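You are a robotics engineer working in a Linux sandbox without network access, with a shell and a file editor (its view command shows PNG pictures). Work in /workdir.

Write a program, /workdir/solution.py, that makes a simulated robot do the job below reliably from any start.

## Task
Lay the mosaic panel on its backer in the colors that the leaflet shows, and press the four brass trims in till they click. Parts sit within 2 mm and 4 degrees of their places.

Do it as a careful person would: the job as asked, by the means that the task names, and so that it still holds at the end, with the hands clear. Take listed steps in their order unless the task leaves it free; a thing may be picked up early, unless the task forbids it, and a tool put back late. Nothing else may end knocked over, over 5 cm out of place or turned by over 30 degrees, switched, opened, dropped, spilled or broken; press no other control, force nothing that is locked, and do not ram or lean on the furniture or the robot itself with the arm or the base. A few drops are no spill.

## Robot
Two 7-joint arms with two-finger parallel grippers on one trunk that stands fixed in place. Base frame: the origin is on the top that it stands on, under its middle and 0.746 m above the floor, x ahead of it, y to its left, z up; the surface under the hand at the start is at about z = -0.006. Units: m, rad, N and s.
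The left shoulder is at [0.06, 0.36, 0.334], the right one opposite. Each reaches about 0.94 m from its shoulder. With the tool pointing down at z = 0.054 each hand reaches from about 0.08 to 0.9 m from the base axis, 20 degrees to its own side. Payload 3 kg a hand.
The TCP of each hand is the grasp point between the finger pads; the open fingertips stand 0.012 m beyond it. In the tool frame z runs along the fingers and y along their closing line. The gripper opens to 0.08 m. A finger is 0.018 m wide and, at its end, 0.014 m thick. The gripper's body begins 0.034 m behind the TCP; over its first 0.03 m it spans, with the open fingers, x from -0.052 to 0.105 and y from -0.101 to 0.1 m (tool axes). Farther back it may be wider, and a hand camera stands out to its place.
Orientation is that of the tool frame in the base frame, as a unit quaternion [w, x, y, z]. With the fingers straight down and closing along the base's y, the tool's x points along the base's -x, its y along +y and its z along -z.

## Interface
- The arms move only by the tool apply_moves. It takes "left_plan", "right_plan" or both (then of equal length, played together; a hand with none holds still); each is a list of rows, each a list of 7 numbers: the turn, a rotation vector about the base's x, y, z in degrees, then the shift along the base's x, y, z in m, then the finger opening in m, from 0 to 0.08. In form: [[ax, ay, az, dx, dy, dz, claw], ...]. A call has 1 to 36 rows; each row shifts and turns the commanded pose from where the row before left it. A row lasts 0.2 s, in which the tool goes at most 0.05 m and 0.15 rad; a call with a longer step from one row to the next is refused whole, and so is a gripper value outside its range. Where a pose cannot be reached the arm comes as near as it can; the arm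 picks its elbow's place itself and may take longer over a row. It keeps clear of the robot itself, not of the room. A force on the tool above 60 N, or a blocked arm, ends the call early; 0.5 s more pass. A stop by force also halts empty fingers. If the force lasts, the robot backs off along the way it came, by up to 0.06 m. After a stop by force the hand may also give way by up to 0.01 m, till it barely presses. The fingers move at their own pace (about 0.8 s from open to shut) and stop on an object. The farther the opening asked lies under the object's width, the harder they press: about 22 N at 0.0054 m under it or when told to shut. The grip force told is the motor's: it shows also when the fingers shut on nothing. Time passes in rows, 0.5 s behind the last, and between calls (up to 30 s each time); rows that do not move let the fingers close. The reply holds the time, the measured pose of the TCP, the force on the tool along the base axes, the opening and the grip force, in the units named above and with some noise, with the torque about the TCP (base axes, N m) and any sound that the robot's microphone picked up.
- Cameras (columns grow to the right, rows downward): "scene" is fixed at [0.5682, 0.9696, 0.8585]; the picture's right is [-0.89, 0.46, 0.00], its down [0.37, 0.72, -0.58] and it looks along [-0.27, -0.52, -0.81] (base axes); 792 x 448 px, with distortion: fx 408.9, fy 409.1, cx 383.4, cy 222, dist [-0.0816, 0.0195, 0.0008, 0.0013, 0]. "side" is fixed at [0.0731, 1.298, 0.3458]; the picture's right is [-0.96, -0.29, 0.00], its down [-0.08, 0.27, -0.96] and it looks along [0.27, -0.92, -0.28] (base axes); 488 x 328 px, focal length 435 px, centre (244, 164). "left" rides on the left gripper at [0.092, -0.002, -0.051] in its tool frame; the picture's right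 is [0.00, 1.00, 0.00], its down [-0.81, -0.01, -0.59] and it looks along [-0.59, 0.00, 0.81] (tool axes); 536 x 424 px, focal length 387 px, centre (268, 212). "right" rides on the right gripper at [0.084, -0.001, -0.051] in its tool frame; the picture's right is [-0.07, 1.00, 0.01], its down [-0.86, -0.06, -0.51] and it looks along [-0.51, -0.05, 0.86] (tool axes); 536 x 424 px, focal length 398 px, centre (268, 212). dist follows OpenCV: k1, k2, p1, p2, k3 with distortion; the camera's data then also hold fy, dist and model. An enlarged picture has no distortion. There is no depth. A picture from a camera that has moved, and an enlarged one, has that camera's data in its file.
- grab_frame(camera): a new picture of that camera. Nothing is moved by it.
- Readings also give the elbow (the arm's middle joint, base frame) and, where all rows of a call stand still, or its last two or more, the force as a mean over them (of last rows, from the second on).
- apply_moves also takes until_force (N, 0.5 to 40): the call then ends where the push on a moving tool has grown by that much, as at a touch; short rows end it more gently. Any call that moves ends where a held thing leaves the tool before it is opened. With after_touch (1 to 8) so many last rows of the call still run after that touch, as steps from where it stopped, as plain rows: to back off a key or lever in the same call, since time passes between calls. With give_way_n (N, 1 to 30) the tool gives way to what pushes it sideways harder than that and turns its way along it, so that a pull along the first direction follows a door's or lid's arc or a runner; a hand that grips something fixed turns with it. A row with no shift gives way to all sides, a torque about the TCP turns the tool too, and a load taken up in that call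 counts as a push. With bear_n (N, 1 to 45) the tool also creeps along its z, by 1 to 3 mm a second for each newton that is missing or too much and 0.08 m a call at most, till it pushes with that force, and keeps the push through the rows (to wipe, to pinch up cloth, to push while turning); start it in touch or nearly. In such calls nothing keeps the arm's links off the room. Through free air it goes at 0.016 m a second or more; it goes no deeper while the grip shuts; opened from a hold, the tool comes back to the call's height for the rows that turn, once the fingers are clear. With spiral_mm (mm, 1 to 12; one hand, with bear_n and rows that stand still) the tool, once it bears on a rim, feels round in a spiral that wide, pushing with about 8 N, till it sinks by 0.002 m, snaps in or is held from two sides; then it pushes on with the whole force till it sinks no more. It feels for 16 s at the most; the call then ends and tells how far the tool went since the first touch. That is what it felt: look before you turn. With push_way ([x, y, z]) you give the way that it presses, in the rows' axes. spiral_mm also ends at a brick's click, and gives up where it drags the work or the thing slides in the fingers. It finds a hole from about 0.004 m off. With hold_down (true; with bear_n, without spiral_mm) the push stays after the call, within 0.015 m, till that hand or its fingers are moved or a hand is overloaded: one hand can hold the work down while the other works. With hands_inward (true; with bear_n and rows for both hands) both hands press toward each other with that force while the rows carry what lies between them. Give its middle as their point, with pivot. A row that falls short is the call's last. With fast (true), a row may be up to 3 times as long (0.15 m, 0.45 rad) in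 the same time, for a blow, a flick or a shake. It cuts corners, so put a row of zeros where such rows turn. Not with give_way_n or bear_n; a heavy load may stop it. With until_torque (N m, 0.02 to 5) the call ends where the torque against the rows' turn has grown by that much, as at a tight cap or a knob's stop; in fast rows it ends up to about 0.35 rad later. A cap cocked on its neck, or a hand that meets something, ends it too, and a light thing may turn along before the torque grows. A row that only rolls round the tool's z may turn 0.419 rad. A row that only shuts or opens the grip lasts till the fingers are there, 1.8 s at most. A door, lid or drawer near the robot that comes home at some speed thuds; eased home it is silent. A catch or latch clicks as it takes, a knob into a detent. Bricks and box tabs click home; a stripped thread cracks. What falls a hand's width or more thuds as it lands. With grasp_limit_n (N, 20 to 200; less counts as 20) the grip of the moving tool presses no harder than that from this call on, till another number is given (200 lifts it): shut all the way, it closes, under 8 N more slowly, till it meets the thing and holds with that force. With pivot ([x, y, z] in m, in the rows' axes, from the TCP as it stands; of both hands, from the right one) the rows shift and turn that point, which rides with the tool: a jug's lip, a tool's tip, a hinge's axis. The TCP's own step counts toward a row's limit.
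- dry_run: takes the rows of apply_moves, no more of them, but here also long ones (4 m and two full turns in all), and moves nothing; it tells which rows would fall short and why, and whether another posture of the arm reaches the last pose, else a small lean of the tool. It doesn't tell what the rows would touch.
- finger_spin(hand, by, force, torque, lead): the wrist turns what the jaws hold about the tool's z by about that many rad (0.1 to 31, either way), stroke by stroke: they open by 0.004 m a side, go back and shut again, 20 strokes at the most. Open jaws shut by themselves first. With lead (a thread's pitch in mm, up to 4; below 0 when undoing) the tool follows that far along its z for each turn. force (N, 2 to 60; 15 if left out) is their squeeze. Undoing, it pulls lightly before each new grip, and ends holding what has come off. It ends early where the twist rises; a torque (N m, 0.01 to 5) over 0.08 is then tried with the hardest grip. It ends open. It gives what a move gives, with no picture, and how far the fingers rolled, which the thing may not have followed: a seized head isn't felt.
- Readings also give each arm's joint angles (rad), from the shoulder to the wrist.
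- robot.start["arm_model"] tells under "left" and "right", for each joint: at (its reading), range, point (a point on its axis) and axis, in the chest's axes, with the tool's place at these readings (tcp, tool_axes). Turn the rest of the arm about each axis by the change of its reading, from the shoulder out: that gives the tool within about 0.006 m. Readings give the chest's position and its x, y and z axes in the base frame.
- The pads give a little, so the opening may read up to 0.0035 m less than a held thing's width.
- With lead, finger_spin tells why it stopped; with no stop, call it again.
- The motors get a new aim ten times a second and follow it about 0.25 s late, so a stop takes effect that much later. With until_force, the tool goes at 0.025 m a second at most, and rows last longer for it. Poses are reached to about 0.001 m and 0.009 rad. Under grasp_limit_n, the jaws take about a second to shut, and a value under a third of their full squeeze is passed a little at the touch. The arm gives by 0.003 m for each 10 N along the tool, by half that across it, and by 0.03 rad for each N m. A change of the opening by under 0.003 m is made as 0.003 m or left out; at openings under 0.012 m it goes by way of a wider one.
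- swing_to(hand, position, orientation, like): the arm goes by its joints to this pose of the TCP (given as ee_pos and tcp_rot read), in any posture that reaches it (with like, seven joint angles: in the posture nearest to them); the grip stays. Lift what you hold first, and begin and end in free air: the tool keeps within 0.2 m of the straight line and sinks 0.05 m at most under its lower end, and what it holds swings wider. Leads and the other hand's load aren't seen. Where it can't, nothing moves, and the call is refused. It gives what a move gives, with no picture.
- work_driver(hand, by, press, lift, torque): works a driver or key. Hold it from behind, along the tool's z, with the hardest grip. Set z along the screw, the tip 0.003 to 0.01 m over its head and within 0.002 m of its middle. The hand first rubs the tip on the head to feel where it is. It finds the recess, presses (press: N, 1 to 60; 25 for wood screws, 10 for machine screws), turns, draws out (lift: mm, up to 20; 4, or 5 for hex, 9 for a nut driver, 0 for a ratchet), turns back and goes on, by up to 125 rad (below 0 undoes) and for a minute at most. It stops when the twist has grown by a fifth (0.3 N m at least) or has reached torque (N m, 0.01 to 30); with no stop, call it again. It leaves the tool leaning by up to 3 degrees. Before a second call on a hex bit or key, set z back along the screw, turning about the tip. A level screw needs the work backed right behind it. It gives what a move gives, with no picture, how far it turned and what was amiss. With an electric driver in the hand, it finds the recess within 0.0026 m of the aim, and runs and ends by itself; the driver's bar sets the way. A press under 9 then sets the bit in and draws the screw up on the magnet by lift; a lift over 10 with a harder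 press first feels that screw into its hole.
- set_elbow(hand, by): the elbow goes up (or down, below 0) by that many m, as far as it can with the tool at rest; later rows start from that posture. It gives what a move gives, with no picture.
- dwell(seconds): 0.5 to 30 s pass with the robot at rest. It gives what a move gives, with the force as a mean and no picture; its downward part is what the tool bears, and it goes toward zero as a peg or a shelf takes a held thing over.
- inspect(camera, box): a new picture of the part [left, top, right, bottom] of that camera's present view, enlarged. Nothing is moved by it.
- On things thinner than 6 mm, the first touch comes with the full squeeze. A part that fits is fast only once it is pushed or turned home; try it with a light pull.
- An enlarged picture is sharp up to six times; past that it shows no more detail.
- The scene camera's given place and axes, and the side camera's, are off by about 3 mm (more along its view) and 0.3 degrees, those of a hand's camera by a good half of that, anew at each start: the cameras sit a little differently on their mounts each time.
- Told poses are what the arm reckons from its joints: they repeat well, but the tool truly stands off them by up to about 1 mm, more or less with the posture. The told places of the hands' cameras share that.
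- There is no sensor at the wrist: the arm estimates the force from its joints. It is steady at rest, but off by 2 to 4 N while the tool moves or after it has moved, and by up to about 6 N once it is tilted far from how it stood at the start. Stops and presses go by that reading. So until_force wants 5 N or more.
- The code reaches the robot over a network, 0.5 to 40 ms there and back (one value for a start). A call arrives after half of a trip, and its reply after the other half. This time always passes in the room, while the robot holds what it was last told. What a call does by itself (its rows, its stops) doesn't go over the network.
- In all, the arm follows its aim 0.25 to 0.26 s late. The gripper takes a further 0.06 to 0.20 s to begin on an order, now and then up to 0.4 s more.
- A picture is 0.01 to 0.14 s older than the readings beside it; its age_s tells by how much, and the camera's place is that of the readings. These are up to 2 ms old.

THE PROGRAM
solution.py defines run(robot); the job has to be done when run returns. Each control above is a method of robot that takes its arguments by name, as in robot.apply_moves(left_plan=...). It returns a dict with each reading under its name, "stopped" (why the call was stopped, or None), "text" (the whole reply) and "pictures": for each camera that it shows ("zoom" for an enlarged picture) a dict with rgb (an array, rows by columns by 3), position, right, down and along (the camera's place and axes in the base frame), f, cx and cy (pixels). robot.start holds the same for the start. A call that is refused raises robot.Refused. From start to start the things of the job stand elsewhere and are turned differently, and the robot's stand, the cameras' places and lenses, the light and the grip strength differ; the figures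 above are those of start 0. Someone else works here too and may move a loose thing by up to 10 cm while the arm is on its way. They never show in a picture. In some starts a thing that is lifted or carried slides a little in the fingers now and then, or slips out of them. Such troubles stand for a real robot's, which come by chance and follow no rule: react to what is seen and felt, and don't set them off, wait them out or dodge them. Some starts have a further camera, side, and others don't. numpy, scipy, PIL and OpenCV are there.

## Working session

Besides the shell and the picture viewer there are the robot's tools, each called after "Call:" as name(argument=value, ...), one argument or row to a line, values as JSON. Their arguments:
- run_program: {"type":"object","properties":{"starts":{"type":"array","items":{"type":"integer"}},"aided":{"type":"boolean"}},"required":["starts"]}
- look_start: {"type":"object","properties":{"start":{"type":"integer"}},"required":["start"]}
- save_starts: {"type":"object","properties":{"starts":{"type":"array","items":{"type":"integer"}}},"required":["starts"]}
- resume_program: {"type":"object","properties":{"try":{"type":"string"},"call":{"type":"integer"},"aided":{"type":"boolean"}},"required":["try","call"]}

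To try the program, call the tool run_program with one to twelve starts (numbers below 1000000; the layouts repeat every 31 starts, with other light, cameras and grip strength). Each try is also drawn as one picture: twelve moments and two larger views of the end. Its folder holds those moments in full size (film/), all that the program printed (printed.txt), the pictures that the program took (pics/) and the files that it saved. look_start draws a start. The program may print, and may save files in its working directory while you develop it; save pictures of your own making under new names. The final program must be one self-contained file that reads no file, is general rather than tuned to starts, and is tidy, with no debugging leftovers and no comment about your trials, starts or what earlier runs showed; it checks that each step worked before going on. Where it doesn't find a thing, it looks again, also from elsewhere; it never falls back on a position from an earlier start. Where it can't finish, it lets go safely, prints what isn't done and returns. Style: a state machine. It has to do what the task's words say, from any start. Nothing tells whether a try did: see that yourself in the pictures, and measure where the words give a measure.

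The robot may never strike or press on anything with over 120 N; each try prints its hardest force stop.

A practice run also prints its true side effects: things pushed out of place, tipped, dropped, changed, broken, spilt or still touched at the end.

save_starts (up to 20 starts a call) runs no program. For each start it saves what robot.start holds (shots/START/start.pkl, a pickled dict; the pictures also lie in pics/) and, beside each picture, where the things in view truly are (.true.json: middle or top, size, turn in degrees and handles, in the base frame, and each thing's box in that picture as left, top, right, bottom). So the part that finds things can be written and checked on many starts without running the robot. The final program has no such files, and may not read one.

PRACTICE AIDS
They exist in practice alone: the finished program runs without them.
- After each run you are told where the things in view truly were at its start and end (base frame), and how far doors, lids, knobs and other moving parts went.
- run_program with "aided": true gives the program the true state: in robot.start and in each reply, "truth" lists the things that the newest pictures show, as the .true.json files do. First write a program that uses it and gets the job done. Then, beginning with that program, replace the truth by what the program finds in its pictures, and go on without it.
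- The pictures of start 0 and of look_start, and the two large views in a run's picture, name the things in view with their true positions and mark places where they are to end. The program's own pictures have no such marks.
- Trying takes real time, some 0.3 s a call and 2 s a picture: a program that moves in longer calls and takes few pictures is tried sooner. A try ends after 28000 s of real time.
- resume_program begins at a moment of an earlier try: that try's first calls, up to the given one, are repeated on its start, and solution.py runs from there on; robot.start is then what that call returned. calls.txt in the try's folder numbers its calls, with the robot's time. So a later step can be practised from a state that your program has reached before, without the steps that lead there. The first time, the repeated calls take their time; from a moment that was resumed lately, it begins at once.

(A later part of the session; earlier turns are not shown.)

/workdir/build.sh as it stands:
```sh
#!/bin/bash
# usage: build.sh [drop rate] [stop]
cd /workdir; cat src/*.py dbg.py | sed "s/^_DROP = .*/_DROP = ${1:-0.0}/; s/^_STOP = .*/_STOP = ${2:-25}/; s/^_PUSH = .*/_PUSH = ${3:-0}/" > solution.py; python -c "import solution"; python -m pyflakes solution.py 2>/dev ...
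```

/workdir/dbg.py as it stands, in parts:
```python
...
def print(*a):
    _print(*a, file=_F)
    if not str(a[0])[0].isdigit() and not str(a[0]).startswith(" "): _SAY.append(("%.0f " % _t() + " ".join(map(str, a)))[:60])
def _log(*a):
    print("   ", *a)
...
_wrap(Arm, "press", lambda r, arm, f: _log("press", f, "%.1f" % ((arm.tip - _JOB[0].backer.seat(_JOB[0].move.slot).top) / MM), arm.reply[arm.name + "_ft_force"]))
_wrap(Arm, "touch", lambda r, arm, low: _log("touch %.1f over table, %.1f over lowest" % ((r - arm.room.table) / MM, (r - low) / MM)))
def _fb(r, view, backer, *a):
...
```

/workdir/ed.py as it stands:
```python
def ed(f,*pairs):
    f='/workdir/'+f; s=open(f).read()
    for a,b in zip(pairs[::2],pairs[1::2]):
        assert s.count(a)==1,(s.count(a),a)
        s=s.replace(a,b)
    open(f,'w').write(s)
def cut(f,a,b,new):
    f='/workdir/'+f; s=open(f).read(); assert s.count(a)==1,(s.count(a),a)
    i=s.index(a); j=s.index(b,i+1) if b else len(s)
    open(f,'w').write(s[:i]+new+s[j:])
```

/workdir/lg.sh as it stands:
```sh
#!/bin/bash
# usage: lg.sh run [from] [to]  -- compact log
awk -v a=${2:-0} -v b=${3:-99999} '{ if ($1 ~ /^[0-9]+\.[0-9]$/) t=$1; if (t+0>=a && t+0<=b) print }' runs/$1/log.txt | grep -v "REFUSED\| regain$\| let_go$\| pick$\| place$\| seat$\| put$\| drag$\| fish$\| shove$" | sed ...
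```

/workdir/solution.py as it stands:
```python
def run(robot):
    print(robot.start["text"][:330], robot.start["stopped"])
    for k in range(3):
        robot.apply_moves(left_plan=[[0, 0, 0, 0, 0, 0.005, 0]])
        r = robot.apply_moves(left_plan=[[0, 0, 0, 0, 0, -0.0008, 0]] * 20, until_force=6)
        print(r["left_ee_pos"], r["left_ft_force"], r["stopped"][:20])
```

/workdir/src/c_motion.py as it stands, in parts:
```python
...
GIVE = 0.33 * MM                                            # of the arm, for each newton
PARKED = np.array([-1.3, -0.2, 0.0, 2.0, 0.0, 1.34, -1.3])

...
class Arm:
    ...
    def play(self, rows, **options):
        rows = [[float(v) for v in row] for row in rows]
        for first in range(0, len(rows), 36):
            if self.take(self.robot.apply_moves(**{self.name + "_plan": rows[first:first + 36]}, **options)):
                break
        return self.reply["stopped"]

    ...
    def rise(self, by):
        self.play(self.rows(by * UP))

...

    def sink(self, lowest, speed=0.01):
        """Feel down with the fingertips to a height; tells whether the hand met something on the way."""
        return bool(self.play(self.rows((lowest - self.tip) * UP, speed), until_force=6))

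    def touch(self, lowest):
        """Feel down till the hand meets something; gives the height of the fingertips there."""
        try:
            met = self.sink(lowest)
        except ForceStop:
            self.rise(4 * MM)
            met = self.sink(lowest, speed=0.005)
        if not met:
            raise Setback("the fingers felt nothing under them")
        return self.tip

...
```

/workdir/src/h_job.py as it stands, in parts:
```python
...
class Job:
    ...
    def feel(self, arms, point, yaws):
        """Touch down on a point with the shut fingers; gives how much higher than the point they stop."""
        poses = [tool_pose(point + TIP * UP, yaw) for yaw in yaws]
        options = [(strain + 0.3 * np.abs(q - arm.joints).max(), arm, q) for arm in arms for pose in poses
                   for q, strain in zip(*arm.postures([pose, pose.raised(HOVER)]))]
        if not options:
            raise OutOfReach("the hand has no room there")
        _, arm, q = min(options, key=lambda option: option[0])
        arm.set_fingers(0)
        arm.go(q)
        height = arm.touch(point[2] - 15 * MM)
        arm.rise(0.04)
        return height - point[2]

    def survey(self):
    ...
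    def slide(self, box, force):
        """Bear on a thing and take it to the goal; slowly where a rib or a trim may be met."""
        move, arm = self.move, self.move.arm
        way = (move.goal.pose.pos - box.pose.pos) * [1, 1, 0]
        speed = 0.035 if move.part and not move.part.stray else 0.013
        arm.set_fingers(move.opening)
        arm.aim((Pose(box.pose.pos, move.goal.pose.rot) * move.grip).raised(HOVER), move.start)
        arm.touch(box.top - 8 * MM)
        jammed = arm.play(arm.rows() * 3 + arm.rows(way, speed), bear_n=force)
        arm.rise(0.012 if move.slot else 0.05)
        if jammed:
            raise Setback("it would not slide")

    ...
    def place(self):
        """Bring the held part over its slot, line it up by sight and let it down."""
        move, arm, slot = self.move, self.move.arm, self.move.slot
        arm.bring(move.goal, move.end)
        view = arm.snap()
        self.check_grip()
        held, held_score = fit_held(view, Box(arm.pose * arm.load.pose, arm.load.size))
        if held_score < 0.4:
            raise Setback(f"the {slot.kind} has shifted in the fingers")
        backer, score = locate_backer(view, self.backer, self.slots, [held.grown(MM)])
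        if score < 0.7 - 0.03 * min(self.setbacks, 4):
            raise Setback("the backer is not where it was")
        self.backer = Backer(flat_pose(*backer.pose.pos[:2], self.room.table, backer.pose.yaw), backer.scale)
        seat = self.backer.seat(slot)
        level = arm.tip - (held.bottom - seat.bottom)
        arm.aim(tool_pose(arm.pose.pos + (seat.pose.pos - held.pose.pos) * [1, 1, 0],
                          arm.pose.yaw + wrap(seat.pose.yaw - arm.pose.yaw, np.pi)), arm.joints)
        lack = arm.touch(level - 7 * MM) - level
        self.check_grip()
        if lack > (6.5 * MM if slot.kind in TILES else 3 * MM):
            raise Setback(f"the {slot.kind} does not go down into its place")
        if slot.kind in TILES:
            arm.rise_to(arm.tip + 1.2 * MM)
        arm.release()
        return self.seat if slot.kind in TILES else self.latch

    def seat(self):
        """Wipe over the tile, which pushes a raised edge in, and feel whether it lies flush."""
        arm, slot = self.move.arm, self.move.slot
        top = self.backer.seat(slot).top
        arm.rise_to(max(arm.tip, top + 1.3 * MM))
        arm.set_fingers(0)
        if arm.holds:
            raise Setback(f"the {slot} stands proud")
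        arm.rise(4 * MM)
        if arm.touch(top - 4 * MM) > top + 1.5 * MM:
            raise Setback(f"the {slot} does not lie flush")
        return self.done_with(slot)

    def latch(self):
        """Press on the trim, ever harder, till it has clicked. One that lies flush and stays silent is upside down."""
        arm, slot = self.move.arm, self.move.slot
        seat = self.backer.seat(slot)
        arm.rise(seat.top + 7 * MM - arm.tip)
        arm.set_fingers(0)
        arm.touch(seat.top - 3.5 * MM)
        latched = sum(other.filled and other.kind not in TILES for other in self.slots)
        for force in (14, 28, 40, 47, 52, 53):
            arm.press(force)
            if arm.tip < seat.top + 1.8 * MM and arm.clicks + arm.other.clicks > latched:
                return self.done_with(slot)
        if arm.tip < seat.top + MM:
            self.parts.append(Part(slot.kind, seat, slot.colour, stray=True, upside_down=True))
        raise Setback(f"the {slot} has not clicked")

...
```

```bash
cd /workdir && PYTHONPATH=. python - <<'E'
from ed import *
cut('src/c_motion.py','    def sink(self, lowest, speed=0.01):','        if not met:\n','''    def sink(self, lowest, speed=SOFTLY):
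        """Feel down to a height, the last stretch at that speed; tells whether the hand met something on the way."""
        last = max(lowest - self.tip, -16 * MM)
        rows = self.rows((lowest - self.tip - last) * UP, FIRMLY) + self.rows(last * UP, speed)
        return bool(self.play(rows, until_force=6))

    def touch(self, lowest, speed=SOFTLY):
        """Feel down till the hand meets something; gives the height of the fingertips there."""
        try:
            met = self.sink(lowest, speed)
        except ForceStop:
            self.rise(4 * MM)
            met = self.sink(lowest)
''')
ed('src/c_motion.py','''PARKED = np''','''SOFTLY, FIRMLY = 0.004, 0.01                                # speeds at a touch: on the table, on a part in its slot
PARKED = np''')
ed('src/h_job.py','''        height = arm.touch(point[2] - 15 * MM)
        arm.rise(0.04)
        return height - point[2]
''','''        heights = []
        for back in (4 * MM, 4 * MM, 0.04):
            heights.append(arm.touch(point[2] - 15 * MM))
            arm.rise(back)
        return min(heights) - point[2]            # a touch may be felt too early, but never too late
''','arm.touch(level - 7 * MM)','arm.touch(level - 7 * MM, FIRMLY)','arm.touch(top - 4 * MM)','arm.touch(top - 4 * MM, FIRMLY)',
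'arm.touch(seat.top - 3.5 * MM)','arm.touch(seat.top - 3.5 * MM, FIRMLY)',
'speed = 0.035 if move.part and not move.part.stray else 0.013','speed = 0.007 if not move.part else 0.013 if move.part.stray else 0.035')
ed('dbg.py','lambda r, arm, low: _log("touch','lambda r, arm, low, *a: _log("touch')
E
cat ed.py; grep -n "def sink" -A22 src/c_motion.py; ./build.sh 0.15; awk 'length>120' src/*.py
```

```text
def ed(f,*pairs):
    f='/workdir/'+f; s=open(f).read()
    for a,b in zip(pairs[::2],pairs[1::2]):
        assert s.count(a)==1,(s.count(a),a)
        s=s.replace(a,b)
    open(f,'w').write(s)
def cut(f,a,b,new):
    f='/workdir/'+f; s=open(f).read(); assert s.count(a)==1,(s.count(a),a)
    i=s.index(a); j=s.index(b,i+1) if b else len(s)
    open(f,'w').write(s[:i]+new+s[j:])
199:    def sink(self, lowest, speed=SOFTLY):
200-        """Feel down to a height, the last stretch at that speed; tells whether the hand met something on the way."""
201-        last = max(lowest - self.tip, -16 * MM)
202-        rows = self.rows((lowest - self.tip - last) * UP, FIRMLY) + self.rows(last * UP, speed)
203-        return bool(self.play(rows, until_force=6))
204-
205-    def touch(self, lowest, speed=SOFTLY):
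206-        """Feel down till the hand meets something; gives the height of the fingertips there."""
207-        try:
208-            met = self.sink(lowest, speed)
209-        except ForceStop:
210-            self.rise(4 * MM)
211-            met = self.sink(lowest)
212-        if not met:
213-            raise Setback("the fingers felt nothing under them")
214-        return self.tip
215-
216-    def press(self, force):
217-        """From a touch on, press down with about that force."""
218-        felt = np.linalg.norm(self.reply[self.name + "_ft_force"])
219-        self.play(self.rows((felt - force) * GIVE * UP, speed=0.01))
220-
221-    def set_fingers(self, opening):
```

```bash
cd /workdir && ./build.sh 0.1 && grep -n "^_DROP\|^_STOP\|^_PUSH" solution.py
```

```text
2266:_STOP = 25
2267:_DROP = 0.1
2269:_PUSH = 0
```

Call:
run_program(
  starts=[405,416,45,319,518,521,526],
  aided=true,
)

```text
start 405: the program ran to its end; ended at 1652 s after 1086 calls; force stops 0; side effects: none; picture: runs/055_start405/film.png
truly, at the start (base frame, m): ribbed backer middle [0.361, 0.415, -0.002], turned -90.0 degrees; long white tile middle [0.277, 0.784, -0.005], turned 96.0 degrees; short black tile middle [0.312, 0.177, -0.005], turned -38.0 degrees; medium brown tile middle [0.37, 0.789, -0.005], turned -82.0 degrees; medium green tile middle [0.42, 0.807, -0.005], turned -89.0 degrees; long brown tile middle [0.147, 0.637, -0.005], turned -92.0 degrees; short white tile middle [0.376, 0.193, -0.005], turned -90.0 degrees; short brown tile middle [0.15, 0.227, -0.005], turned -105.0 degrees; medium white tile middle [0.12, 0.76, -0.005], turned -86.0 degrees; long black tile middle [0.426, 0.644, -0.005], turned -82.0 degrees; long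 green tile middle [0.224, 0.621, -0.005], turned -119.0 degrees; medium black tile middle [0.324, 0.801, -0.005], turned -84.0 degrees; short brown tile middle [0.264, 0.224, -0.005], turned -78.0 degrees; medium brown tile middle [0.352, 0.659, -0.005], turned 122.0 degrees; short green tile middle [0.417, 0.237, -0.005], turned -93.0 degrees; long white tile middle [0.293, 0.64, -0.005], turned -88.0 degrees
truly, at the end (base frame, m): ribbed backer middle [0.349, 0.418, -0.002], turned -90.0 degrees; long white tile middle [0.402, 0.483, 0.007], turned 90.0 degrees; short black tile middle [0.403, 0.405, 0.007], turned 90.0 degrees; medium brown tile middle [0.295, 0.494, 0.007], turned 90.0 degrees; medium green tile middle [0.375, 0.494, 0.007], turned -90.0 degrees; long brown tile middle [0.376, 0.406, 0.007], turned -89.0 degrees; short white tile middle [0.376, 0.329, 0.007], turned -90.0 degrees; short brown tile middle [0.322, 0.329, 0.007], turned -90.0 degrees; medium white tile middle [0.348, 0.443, 0.007], turned -90.0 degrees; long black tile middle [0.349, 0.354, 0.007], turned -90.0 degrees; long green tile middle [0.321, 0.481, 0.007], turned 90.0 degrees; medium black tile middle [0.321, 0.392, 0.007], turned 90.0 degrees; short brown tile middle [0.348, 0.507, 0.007], turned -90.0 degrees; medium brown tile middle [0.403, 0.341, 0.007], turned 90.0 degrees; short green tile middle [0.295, 0.43, 0.007], turned -89.0 degrees; long white tile middle [0.295, 0.353, 0.007], turned 90.0 degrees
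8 1130 pick: something lies under the fingers; 1267 place: stopped (left hand): the held thing left the too; 1652 The mosaic is laid and all four trims have clicked.

start 416: the program ran to its end; ended at 1800 s after 1107 calls; force stops 0; side effects: none; picture: runs/055_start416/film.png
truly, at the start (base frame, m): ribbed backer middle [0.35, 0.116, 0.002], turned -90.0 degrees; long white tile middle [0.375, 0.365, -0.001], turned -98.0 degrees; short black tile middle [0.118, -0.046, -0.001], turned 123.0 degrees; medium brown tile middle [0.242, 0.478, -0.001], turned -87.0 degrees; medium green tile middle [0.337, 0.49, -0.001], turned -68.0 degrees; long brown tile middle [0.234, -0.134, -0.001], turned 6.0 degrees; short white tile middle [0.35, -0.065, -0.001], turned -84.0 degrees; short brown tile middle [0.31, -0.064, -0.001], turned 95.0 degrees; medium white tile middle [0.449, 0.348, -0.001], turned -86.0 degrees; long black tile middle [0.26, 0.356, -0.001], turned -94.0 degrees; long green tile middle [0.325, 0.325, -0.001], turned 92.0 degrees; medium black tile middle [0.417, 0.439, -0.001], turned -75.0 degrees; short brown tile middle [0.402, -0.079, -0.001], turned -66.0 degrees; medium brown tile middle [0.447, 0.509, -0.001], turned -70.0 degrees; short green tile middle [0.198, -0.062, -0.001], turned -78.0 degrees; long white tile middle [0.142, 0.489, -0.001], turned 117.0 degrees
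truly, at the end (base frame, m): ribbed backer middle [0.352, 0.121, 0.002], turned -94.0 degrees; long white tile middle [0.411, 0.182, 0.011], turned -94.0 degrees; short black tile middle [0.406, 0.104, 0.011], turned -94.0 degrees; medium brown tile middle [0.401, 0.039, 0.011], turned 86.0 degrees; medium green tile middle [0.385, 0.196, 0.011], turned -94.0 degrees; long brown tile middle [0.379, 0.106, 0.011], turned 86.0 degrees; short white tile middle [0.373, 0.029, 0.011], turned -94.0 degrees; short brown tile middle [0.359, 0.211, 0.011], turned 86.0 degrees; medium white tile middle [0.354, 0.145, 0.011], turned -94.0 degrees; long black tile middle [0.347, 0.057, 0.011], turned -94.0 degrees; long green tile middle [0.33, 0.188, 0.011], turned 86.0 degrees; medium black tile middle [0.323, 0.098, 0.011], turned -94.0 degrees; short brown tile middle [0.318, 0.033, 0.011], turned -94.0 degrees; medium brown tile middle [0.304, 0.202, 0.011], turned -94.0 degrees; short green tile middle [0.299, 0.138, 0.011], turned -94.0 degrees; long white tile middle [0.293, 0.06, 0.011], turned -94.0 degrees
6 1258 pick: something lies under the fingers; 1443 latch: the brass long trim of step 8 has not clicked; 1800 The mosaic is laid and all four trims have clicked.

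start 45: the program ran to its end; ended at 1504 s after 948 calls; force stops 3, the hardest at 60 N; side effects: none; picture: runs/055_start45/film.png
truly, at the start (base frame, m): ribbed backer middle [0.4, 0.397, -0.001], turned -94.0 degrees; long white tile middle [0.243, 0.574, -0.004], turned 86.0 degrees; short black tile middle [0.285, 0.199, -0.004], turned 85.0 degrees; medium brown tile middle [0.509, 0.749, -0.004], turned -103.0 degrees; medium green tile middle [0.196, 0.175, -0.004], turned 74.0 degrees; long brown tile middle [0.125, 0.507, -0.004], turned -75.0 degrees; short white tile middle [0.147, 0.731, -0.004], turned -115.0 degrees; short brown tile middle [0.329, 0.793, -0.004], turned 100.0 degrees; medium white tile middle [0.377, 0.174, -0.004], turned -102.0 degrees; long black tile middle [0.385, 0.762, -0.004], turned -79.0 degrees; long green tile middle [0.363, 0.623, -0.004], turned 102.0 degrees; medium black tile middle [0.33, 0.2, -0.004], turned -94.0 degrees; short brown tile middle [0.441, 0.187, -0.004], turned -96.0 degrees; medium brown tile middle [0.425, 0.641, -0.004], turned 82.0 degrees; short green tile middle [0.451, 0.765, -0.004], turned 55.0 degrees; long white tile middle [0.478, 0.625, -0.004], turned 89.0 degrees
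truly, at the end (base frame, m): ribbed backer middle [0.389, 0.398, -0.001], turned -94.0 degrees; long white tile middle [0.45, 0.462, 0.008], turned 86.0 degrees; short black tile middle [0.445, 0.38, 0.008], turned 87.0 degrees; medium brown tile middle [0.337, 0.482, 0.008], turned -94.0 degrees; medium green tile middle [0.422, 0.477, 0.008], turned -94.0 degrees; long brown tile middle [0.417, 0.383, 0.008], turned -94.0 degrees; short white tile middle [0.411, 0.301, 0.008], turned 86.0 degrees; short brown tile middle [0.395, 0.492, 0.008], turned 86.0 degrees; medium white tile middle [0.39, 0.424, 0.008], turned -94.0 degrees; long black tile middle [0.384, 0.329, 0.008], turned -94.0 degrees; long green tile middle [0.364, 0.468, 0.008], turned 86.0 degrees; medium black tile middle [0.358, 0.373, 0.008], turned 86.0 degrees; short brown tile middle [0.354, 0.305, 0.008], turned -94.0 degrees; medium brown tile middle [0.441, 0.312, 0.008], turned 86.0 degrees; short green tile middle [0.332, 0.414, 0.008], turned -94.0 degrees; long white tile middle [0.327, 0.332, 0.008], turned -94.0 degrees
5 574 place: injected drop; 874 place: injected drop; 1504 The mosaic is laid and all four trims have clicked.

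start 319: the program ran to its end; ended at 1621 s after 972 calls; force stops 0; side effects: none; picture: runs/055_start319/film.png
truly, at the start (base frame, m): ribbed backer middle [0.355, -0.058, 0.005], turned -88.0 degrees; long white tile middle [0.289, 0.159, 0.002], turned 92.0 degrees; short black tile middle [0.071, -0.167, 0.002], turned -75.0 degrees; medium brown tile middle [0.231, 0.328, 0.002], turned -71.0 degrees; medium green tile middle [0.42, 0.301, 0.002], turned -96.0 degrees; long brown tile middle [0.37, -0.424, 0.002], turned -152.0 degrees; short white tile middle [0.268, -0.284, 0.002], turned -70.0 degrees; short brown tile middle [0.382, -0.247, 0.002], turned -78.0 degrees; medium white tile middle [0.043, 0.168, 0.002], turned -128.0 degrees; long black tile middle [0.415, 0.145, 0.002], turned -96.0 degrees; long green tile middle [0.3, 0.309, 0.002], turned 100.0 degrees; medium black tile middle [0.364, 0.28, 0.002], turned -80.0 degrees; short brown tile middle [0.373, -0.32, 0.002], turned -113.0 degrees; medium brown tile middle [0.338, 0.153, 0.002], turned 109.0 degrees; short green tile middle [0.32, -0.294, 0.002], turned -113.0 degrees; long white tile middle [0.247, 0.142, 0.002], turned 97.0 degrees
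truly, at the end (base frame, m): ribbed backer middle [0.343, -0.064, 0.005], turned -89.0 degrees; long white tile middle [0.394, 0.001, 0.014], turned 91.0 degrees; short black tile middle [0.396, -0.075, 0.014], turned 91.0 degrees; medium brown tile middle [0.287, 0.011, 0.014], turned -89.0 degrees; medium green tile middle [0.367, 0.013, 0.014], turned -89.0 degrees; long brown tile middle [0.369, -0.076, 0.014], turned -89.0 degrees; short white tile middle [0.37, -0.152, 0.014], turned -89.0 degrees; short brown tile middle [0.317, -0.153, 0.014], turned -89.0 degrees; medium white tile middle [0.342, -0.04, 0.014], turned -89.0 degrees; long black tile middle [0.344, -0.128, 0.014], turned -89.0 degrees; long green tile middle [0.314, -0.001, 0.014], turned 91.0 degrees; medium black tile middle [0.316, -0.089, 0.014], turned -89.0 degrees; short brown tile middle [0.34, 0.024, 0.014], turned -89.0 degrees; medium brown tile middle [0.397, -0.138, 0.014], turned 91.0 degrees; short green tile middle [0.289, -0.053, 0.014], turned -89.0 degrees; long white tile middle [0.29, -0.129, 0.014], turned 91.0 degrees
4 940 place: injected drop; 1163 place: stopped (right hand): the held thing left the to; 1620 The mosaic is laid and all four trims have clicked.

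start 518: the program ran to its end; ended at 1524 s after 928 calls; force stops 0; side effects: none; picture: runs/055_start518/film.png
truly, at the start (base frame, m): ribbed backer middle [0.377, -0.098, -0.002], turned -86.0 degrees; long white tile middle [0.389, -0.328, -0.005], turned -97.0 degrees; short black tile middle [0.44, -0.281, -0.005], turned 79.0 degrees; medium brown tile middle [0.327, 0.247, -0.005], turned 115.0 degrees; medium green tile middle [0.245, 0.106, -0.005], turned -108.0 degrees; long brown tile middle [0.436, 0.241, -0.005], turned 88.0 degrees; short white tile middle [0.263, 0.266, -0.005], turned -94.0 degrees; short brown tile middle [0.307, -0.318, -0.005], turned -81.0 degrees; medium white tile middle [0.169, 0.232, -0.005], turned -60.0 degrees; long black tile middle [0.43, 0.125, -0.005], turned -81.0 degrees; long green tile middle [0.39, 0.114, -0.005], turned 101.0 degrees; medium black tile middle [0.382, 0.238, -0.005], turned -72.0 degrees; short brown tile middle [0.138, -0.224, -0.005], turned -82.0 degrees; medium brown tile middle [0.34, 0.101, -0.005], turned 81.0 degrees; short green tile middle [0.25, -0.343, -0.005], turned 96.0 degrees; long white tile middle [0.173, 0.11, -0.005], turned -111.0 degrees
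truly, at the end (base frame, m): ribbed backer middle [0.371, -0.103, -0.002], turned -87.0 degrees; long white tile middle [0.422, -0.035, 0.007], turned -87.0 degrees; short black tile middle [0.427, -0.112, 0.007], turned 93.0 degrees; medium brown tile middle [0.313, -0.029, 0.007], turned 93.0 degrees; medium green tile middle [0.394, -0.024, 0.007], turned -87.0 degrees; long brown tile middle [0.4, -0.114, 0.007], turned 93.0 degrees; short white tile middle [0.404, -0.191, 0.007], turned -86.0 degrees; short brown tile middle [0.367, -0.014, 0.007], turned -87.0 degrees; medium white tile middle [0.37, -0.077, 0.007], turned -87.0 degrees; long black tile middle [0.375, -0.168, 0.007], turned -87.0 degrees; long green tile middle [0.34, -0.04, 0.007], turned 93.0 degrees; medium black tile middle [0.345, -0.13, 0.007], turned -87.0 degrees; short brown tile middle [0.349, -0.194, 0.007], turned -86.0 degrees; medium brown tile middle [0.431, -0.177, 0.007], turned 94.0 degrees; short green tile middle [0.316, -0.093, 0.007], turned 93.0 degrees; long white tile middle [0.321, -0.17, 0.007], turned -86.0 degrees
4 632 put: injected drop; 776 seat: the brown short tile of step 4 stands proud; 1524 The mosaic is laid and all four trims have clicked.

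start 521: the program ran to its end; ended at 1966 s after 1123 calls; force stops 0; side effects: none; picture: runs/055_start521/film.png
truly, at the start (base frame, m): ribbed backer middle [0.349, -0.109, 0.007], turned -98.0 degrees; long white tile middle [0.184, 0.143, 0.004], turned -83.0 degrees; short black tile middle [0.095, -0.175, 0.004], turned -64.0 degrees; medium brown tile middle [0.182, 0.254, 0.004], turned -88.0 degrees; medium green tile middle [0.361, 0.108, 0.004], turned 70.0 degrees; long brown tile middle [0.447, 0.27, 0.004], turned 59.0 degrees; short white tile middle [0.286, -0.328, 0.004], turned -96.0 degrees; short brown tile middle [0.358, -0.296, 0.004], turned -79.0 degrees; medium white tile middle [0.262, 0.273, 0.004], turned -118.0 degrees; long black tile middle [0.332, 0.281, 0.004], turned -79.0 degrees; long green tile middle [0.252, 0.165, 0.004], turned -93.0 degrees; medium black tile middle [0.42, 0.117, 0.004], turned -117.0 degrees; short brown tile middle [0.23, -0.341, 0.004], turned -94.0 degrees; medium brown tile middle [0.304, -0.392, 0.004], turned 169.0 degrees; short green tile middle [0.405, -0.298, 0.004], turned -78.0 degrees; long white tile middle [0.306, 0.114, 0.004], turned -92.0 degrees
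truly, at the end (base frame, m): ribbed backer middle [0.343, -0.111, 0.007], turned -98.0 degrees; long white tile middle [0.281, -0.169, 0.017], turned -98.0 degrees; short black tile middle [0.396, -0.131, 0.017], turned -98.0 degrees; medium brown tile middle [0.3, -0.028, 0.017], turned -98.0 degrees; medium green tile middle [0.38, -0.039, 0.017], turned 82.0 degrees; long brown tile middle [0.369, -0.128, 0.017], turned 82.0 degrees; short white tile middle [0.359, -0.205, 0.017], turned -98.0 degrees; short brown tile middle [0.356, -0.022, 0.017], turned -98.0 degrees; medium white tile middle [0.347, -0.087, 0.017], turned -98.0 degrees; long black tile middle [0.335, -0.176, 0.017], turned -98.0 degrees; long green tile middle [0.325, -0.043, 0.017], turned -98.0 degrees; medium black tile middle [0.313, -0.133, 0.017], turned -97.0 degrees; short brown tile middle [0.304, -0.197, 0.017], turned -98.0 degrees; medium brown tile middle [0.387, -0.195, 0.017], turned -98.0 degrees; short green tile middle [0.29, -0.092, 0.017], turned -98.0 degrees; long white tile middle [0.406, -0.054, 0.017], turned -98.0 degrees
5 1341 pick: something lies under the fingers; 1604 latch: the brass short trim of step 7 has not clicked; 1966 The mosaic is laid and all four trims have clicked.

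start 526: the program ran to its end; ended at 1158 s after 748 calls; force stops 0; side effects: none; picture: runs/055_start526/film.png
truly, at the start (base frame, m): ribbed backer middle [0.376, -0.088, 0.003], turned -88.0 degrees; long white tile middle [0.38, 0.15, -0.001], turned -96.0 degrees; short black tile middle [0.282, -0.293, -0.001], turned 94.0 degrees; medium brown tile middle [0.248, 0.299, -0.001], turned -82.0 degrees; medium green tile middle [0.204, 0.258, -0.001], turned -82.0 degrees; long brown tile middle [0.157, 0.141, -0.001], turned -78.0 degrees; short white tile middle [0.377, -0.302, -0.001], turned -88.0 degrees; short brown tile middle [0.327, -0.29, -0.001], turned 92.0 degrees; medium white tile middle [0.435, 0.252, -0.001], turned -83.0 degrees; long black tile middle [0.426, 0.137, -0.001], turned -95.0 degrees; long green tile middle [0.217, 0.139, -0.001], turned -97.0 degrees; medium black tile middle [0.357, 0.254, -0.001], turned -102.0 degrees; short brown tile middle [0.144, -0.179, -0.001], turned -55.0 degrees; medium brown tile middle [0.276, 0.173, -0.001], turned -91.0 degrees; short green tile middle [0.429, -0.309, -0.001], turned -86.0 degrees; long white tile middle [0.321, 0.135, -0.001], turned -104.0 degrees
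truly, at the end (base frame, m): ribbed backer middle [0.368, -0.091, 0.003], turned -88.0 degrees; long white tile middle [0.424, -0.021, 0.012], turned -88.0 degrees; short black tile middle [0.426, -0.103, 0.012], turned 91.0 degrees; medium brown tile middle [0.309, -0.01, 0.012], turned -89.0 degrees; medium green tile middle [0.395, -0.008, 0.012], turned -88.0 degrees; long brown tile middle [0.397, -0.104, 0.012], turned -89.0 degrees; short white tile middle [0.4, -0.185, 0.012], turned -88.0 degrees; short brown tile middle [0.365, 0.004, 0.012], turned 92.0 degrees; medium white tile middle [0.368, -0.065, 0.012], turned -88.0 degrees; long black tile middle [0.37, -0.16, 0.012], turned -88.0 degrees; long green tile middle [0.338, -0.023, 0.012], turned -88.0 degrees; medium black tile middle [0.34, -0.119, 0.012], turned -88.0 degrees; short brown tile middle [0.342, -0.187, 0.012], turned 92.0 degrees; medium brown tile middle [0.428, -0.171, 0.012], turned -88.0 degrees; short green tile middle [0.31, -0.079, 0.012], turned -88.0 degrees; long white tile middle [0.313, -0.161, 0.012], turned -89.0 degrees
2 809 pick: the short tile is not held as it should be; 1158 The mosaic is laid and all four trims have clicked.
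```

```bash
cd /workdir && for r in runs/055_*; do echo == $r; grep -B4 "lies under" $r/log.txt | grep -v " pick$\|lies under" | cut -c1-120; done; echo; grep -B3 -A1 "passed its" runs/055_start45/log.txt | cut -c1-110; grep -h -A4 " gauge$" runs/055*/log.txt | grep touch | awk '{printf "%s ", $5}'
```

```text
== runs/055_start319
== runs/055_start405
    #89 box 0.95 d [0. 0. 0.] [-0.  0. -0.]
    #89 box 0.95 d [3. 0. 0.] [-0.  0. -0.]
    #89 box 0.95 d [-3.  0.  0.] [-0.  0. -0.]
    touch 20.3 over table, 26.3 over lowest
== runs/055_start416
    #90 box 0.30 d [ 0.  0. -0.] [-0.  0. -0.]
    #90 box 0.29 d [ 3.  0. -0.] [-0.  0. -0.]
    #90 box 0.24 d [ 0.2 -0.   0. ] [0. 0. 0.]
    touch 12.1 over table, 18.1 over lowest
== runs/055_start45
== runs/055_start518
== runs/055_start521
    #83 box 0.16 d [ 0. -0. -0.] [-0. -0. -0.]
    #83 box 0.13 d [ 0.8 -0.3  0. ] [ 0. -0.  0.]
    #83 box 0.16 d [-1.6 -0.1  0. ] [ 0.  -0.   0.1]
    touch 11.9 over table, 17.9 over lowest
== runs/055_start526

   9.7 find
  31.9 scout
  46.7 gauge
    heard None | stopped stopped in row 14 (left hand): the force on the tool passed its limit 
    touch 7.7 over table, 14.9 over lowest
    touch 7.8 over table, 15.0 over lowest
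    heard None | stopped stopped in row 4 (left hand): the force on the tool passed its limit a
    touch 7.7 over table, 14.9 over lowest
--
    #26 box 0.97 d [-0. -0.  0.] [ 0. -0. -0.]
    #26 box 0.97 d [3. 0. 0.] [ 0. -0. -0.]
    #26 box 0.97 d [-3.  0.  0.] [ 0. -0. -0.]
    heard None | stopped stopped in row 27 (left hand): the force on the tool passed its limit 
    touch 0.1 over table, 6.1 over lowest
15.2 15.4 15.2 15.6 15.7 15.5 15.9 16.0 16.0 14.9 15.0 14.1 14.2 14.5 14.9 15.0 15.0 14.8 14.7 14.7 
```

```bash
cd /workdir && ./lg.sh 055_start405 1120 1175 | grep -v " box \|stray\|true"; echo; ./lg.sh 055_start416 1060 1300 | grep -v " box \|stray.*None\|true\|backer\|width\|press"; echo; ./lg.sh 055_start521 1260 1375 | grep -v " box \|stray.*None\|true\|backer\|width\|press"
```

```text
1121.1 CHOOSE left pick white long tile of step 6 long tile [0.209 0.745] [ 0.064 -0.392] lean 0 cost 3.0 cpu 0.2 
 touch 20.3 over table, 26.3 over lowest
pick: something lies under the fingers
 #90 backer 0.91 d [-0.4 -0.1 -0. ] -0.00 deg
1151.9 survey
 parts 6 of 6, cpu 8.2

 #79 stray brass 132 0.97 ([0.176, 0.323, 0.008]), 'yaw 95 tilt 2 h 16')
1119.5 CHOOSE right drag None short trim [0.176 0.323] [0.12 0.01] lean 19 cost 0.6 cpu 9.0 
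 touch 23.4 over table, 15.3 over lowest
1153.2 CHOOSE right pick brass short trim of step 7 short trim [0.292 0.334] [ 0.062 -0.097] lean 0 cost 1.3 cpu 0.1 
 touch 0.3 over table, 6.3 over lowest
 touch 24.9 over table, 8.6 over lowest
1188.8 latch
 touch 29.7 over table, 5.1 over lowest
 heard snap | stopped None
1196.9 CHOOSE right pick brass long trim of step 8 long trim [0.212 0.127] [ 0.055 -0.008] lean 0 cost 0.4 cpu 0.2 
pick: the brass long trim is not where it was
 #88 stray brass 261 0.97 ([0.246, 0.125, 0.007]), 'yaw 85 tilt 1 h 16')
1240.1 CHOOSE right pick brass long trim of step 8 long trim [0.144 0.152] [ 0.124 -0.031] lean 0 cost 0.4 cpu 0.1 
1250.4 CHOOSE right pick brass long trim of step 8 long trim [0.154 0.151] [ 0.113 -0.029] lean 0 cost 0.3 cpu 0.1 
 touch 12.1 over table, 18.1 over lowest
pick: something lies under the fingers
 #94 stray brass 261 0.97 ([0.155, 0.155, 0.005]), 'yaw 95 tilt 2 h 12')
1279.2 CHOOSE right fish None long trim [0.155 0.155] [ 0.145 -0.009] lean 0 cost 2.8 cpu 6.0 

1270.3 CHOOSE right drag None short trim [ 0.267 -0.483] [-0.003 0.025] lean 18 cost 5.2 cpu 1.3 
 touch 18.0 over table, 9.9 over lowest
1319.7 CHOOSE right pick None short trim [ 0.267 -0.473] [0.003 0.055] lean 20 cost 1.0 cpu 1.3 
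1325.5 CHOOSE right pick None short trim [ 0.271 -0.469] [-0.001 0.011] lean 0 cost 2.1 cpu 2.5 
1330.3 CHOOSE right pick None short trim [ 0.265 -0.47 ] [0.005 0.011] lean 0 cost 2.2 cpu 2.6 
 touch 11.9 over table, 17.9 over lowest
pick: something lies under the fingers
 #87 stray brass 132 0.97 ([ 0.265, -0.47 , 0.006]), 'yaw 8 tilt 0 h 12')
1372.6 CHOOSE right fish None short trim [ 0.265 -0.47 ] [0.005 0.011] lean 0 cost 2.1 cpu 5.7 
```

```bash
cd /workdir && cat src/*.py > solution.py && cp solution.py clean_056.py && python - <<'E'
import ast,re,collections
s=open('solution.py').read(); t=ast.parse(s); W=collections.Counter(re.findall(r'\w+',s))
names=[n.name for n in ast.walk(t) if isinstance(n,(ast.FunctionDef,ast.ClassDef))]+[n.id for n in ast.walk(t) if isinstance(n,ast.Name) and isinstance(n.ctx,ast.Store)]+[a.asname or a.name for n in ast.walk(t) if isinstance(n,(ast.Import,ast.ImportFrom)) for a in n.names]
print('unused',[n for n in set(names) if W[n]<2]); print(max(map(len,s.split('\n'))),len(s.split('\n')))
print(re.findall(r'.*(?:open\(|pickle|truth|TODO|debug).*',s))
import solution
E
ls runs | grep -c "start6[2-4][0-9]"
```

```text
unused ['__str__', '__mul__']
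120 2260
[]
0
```

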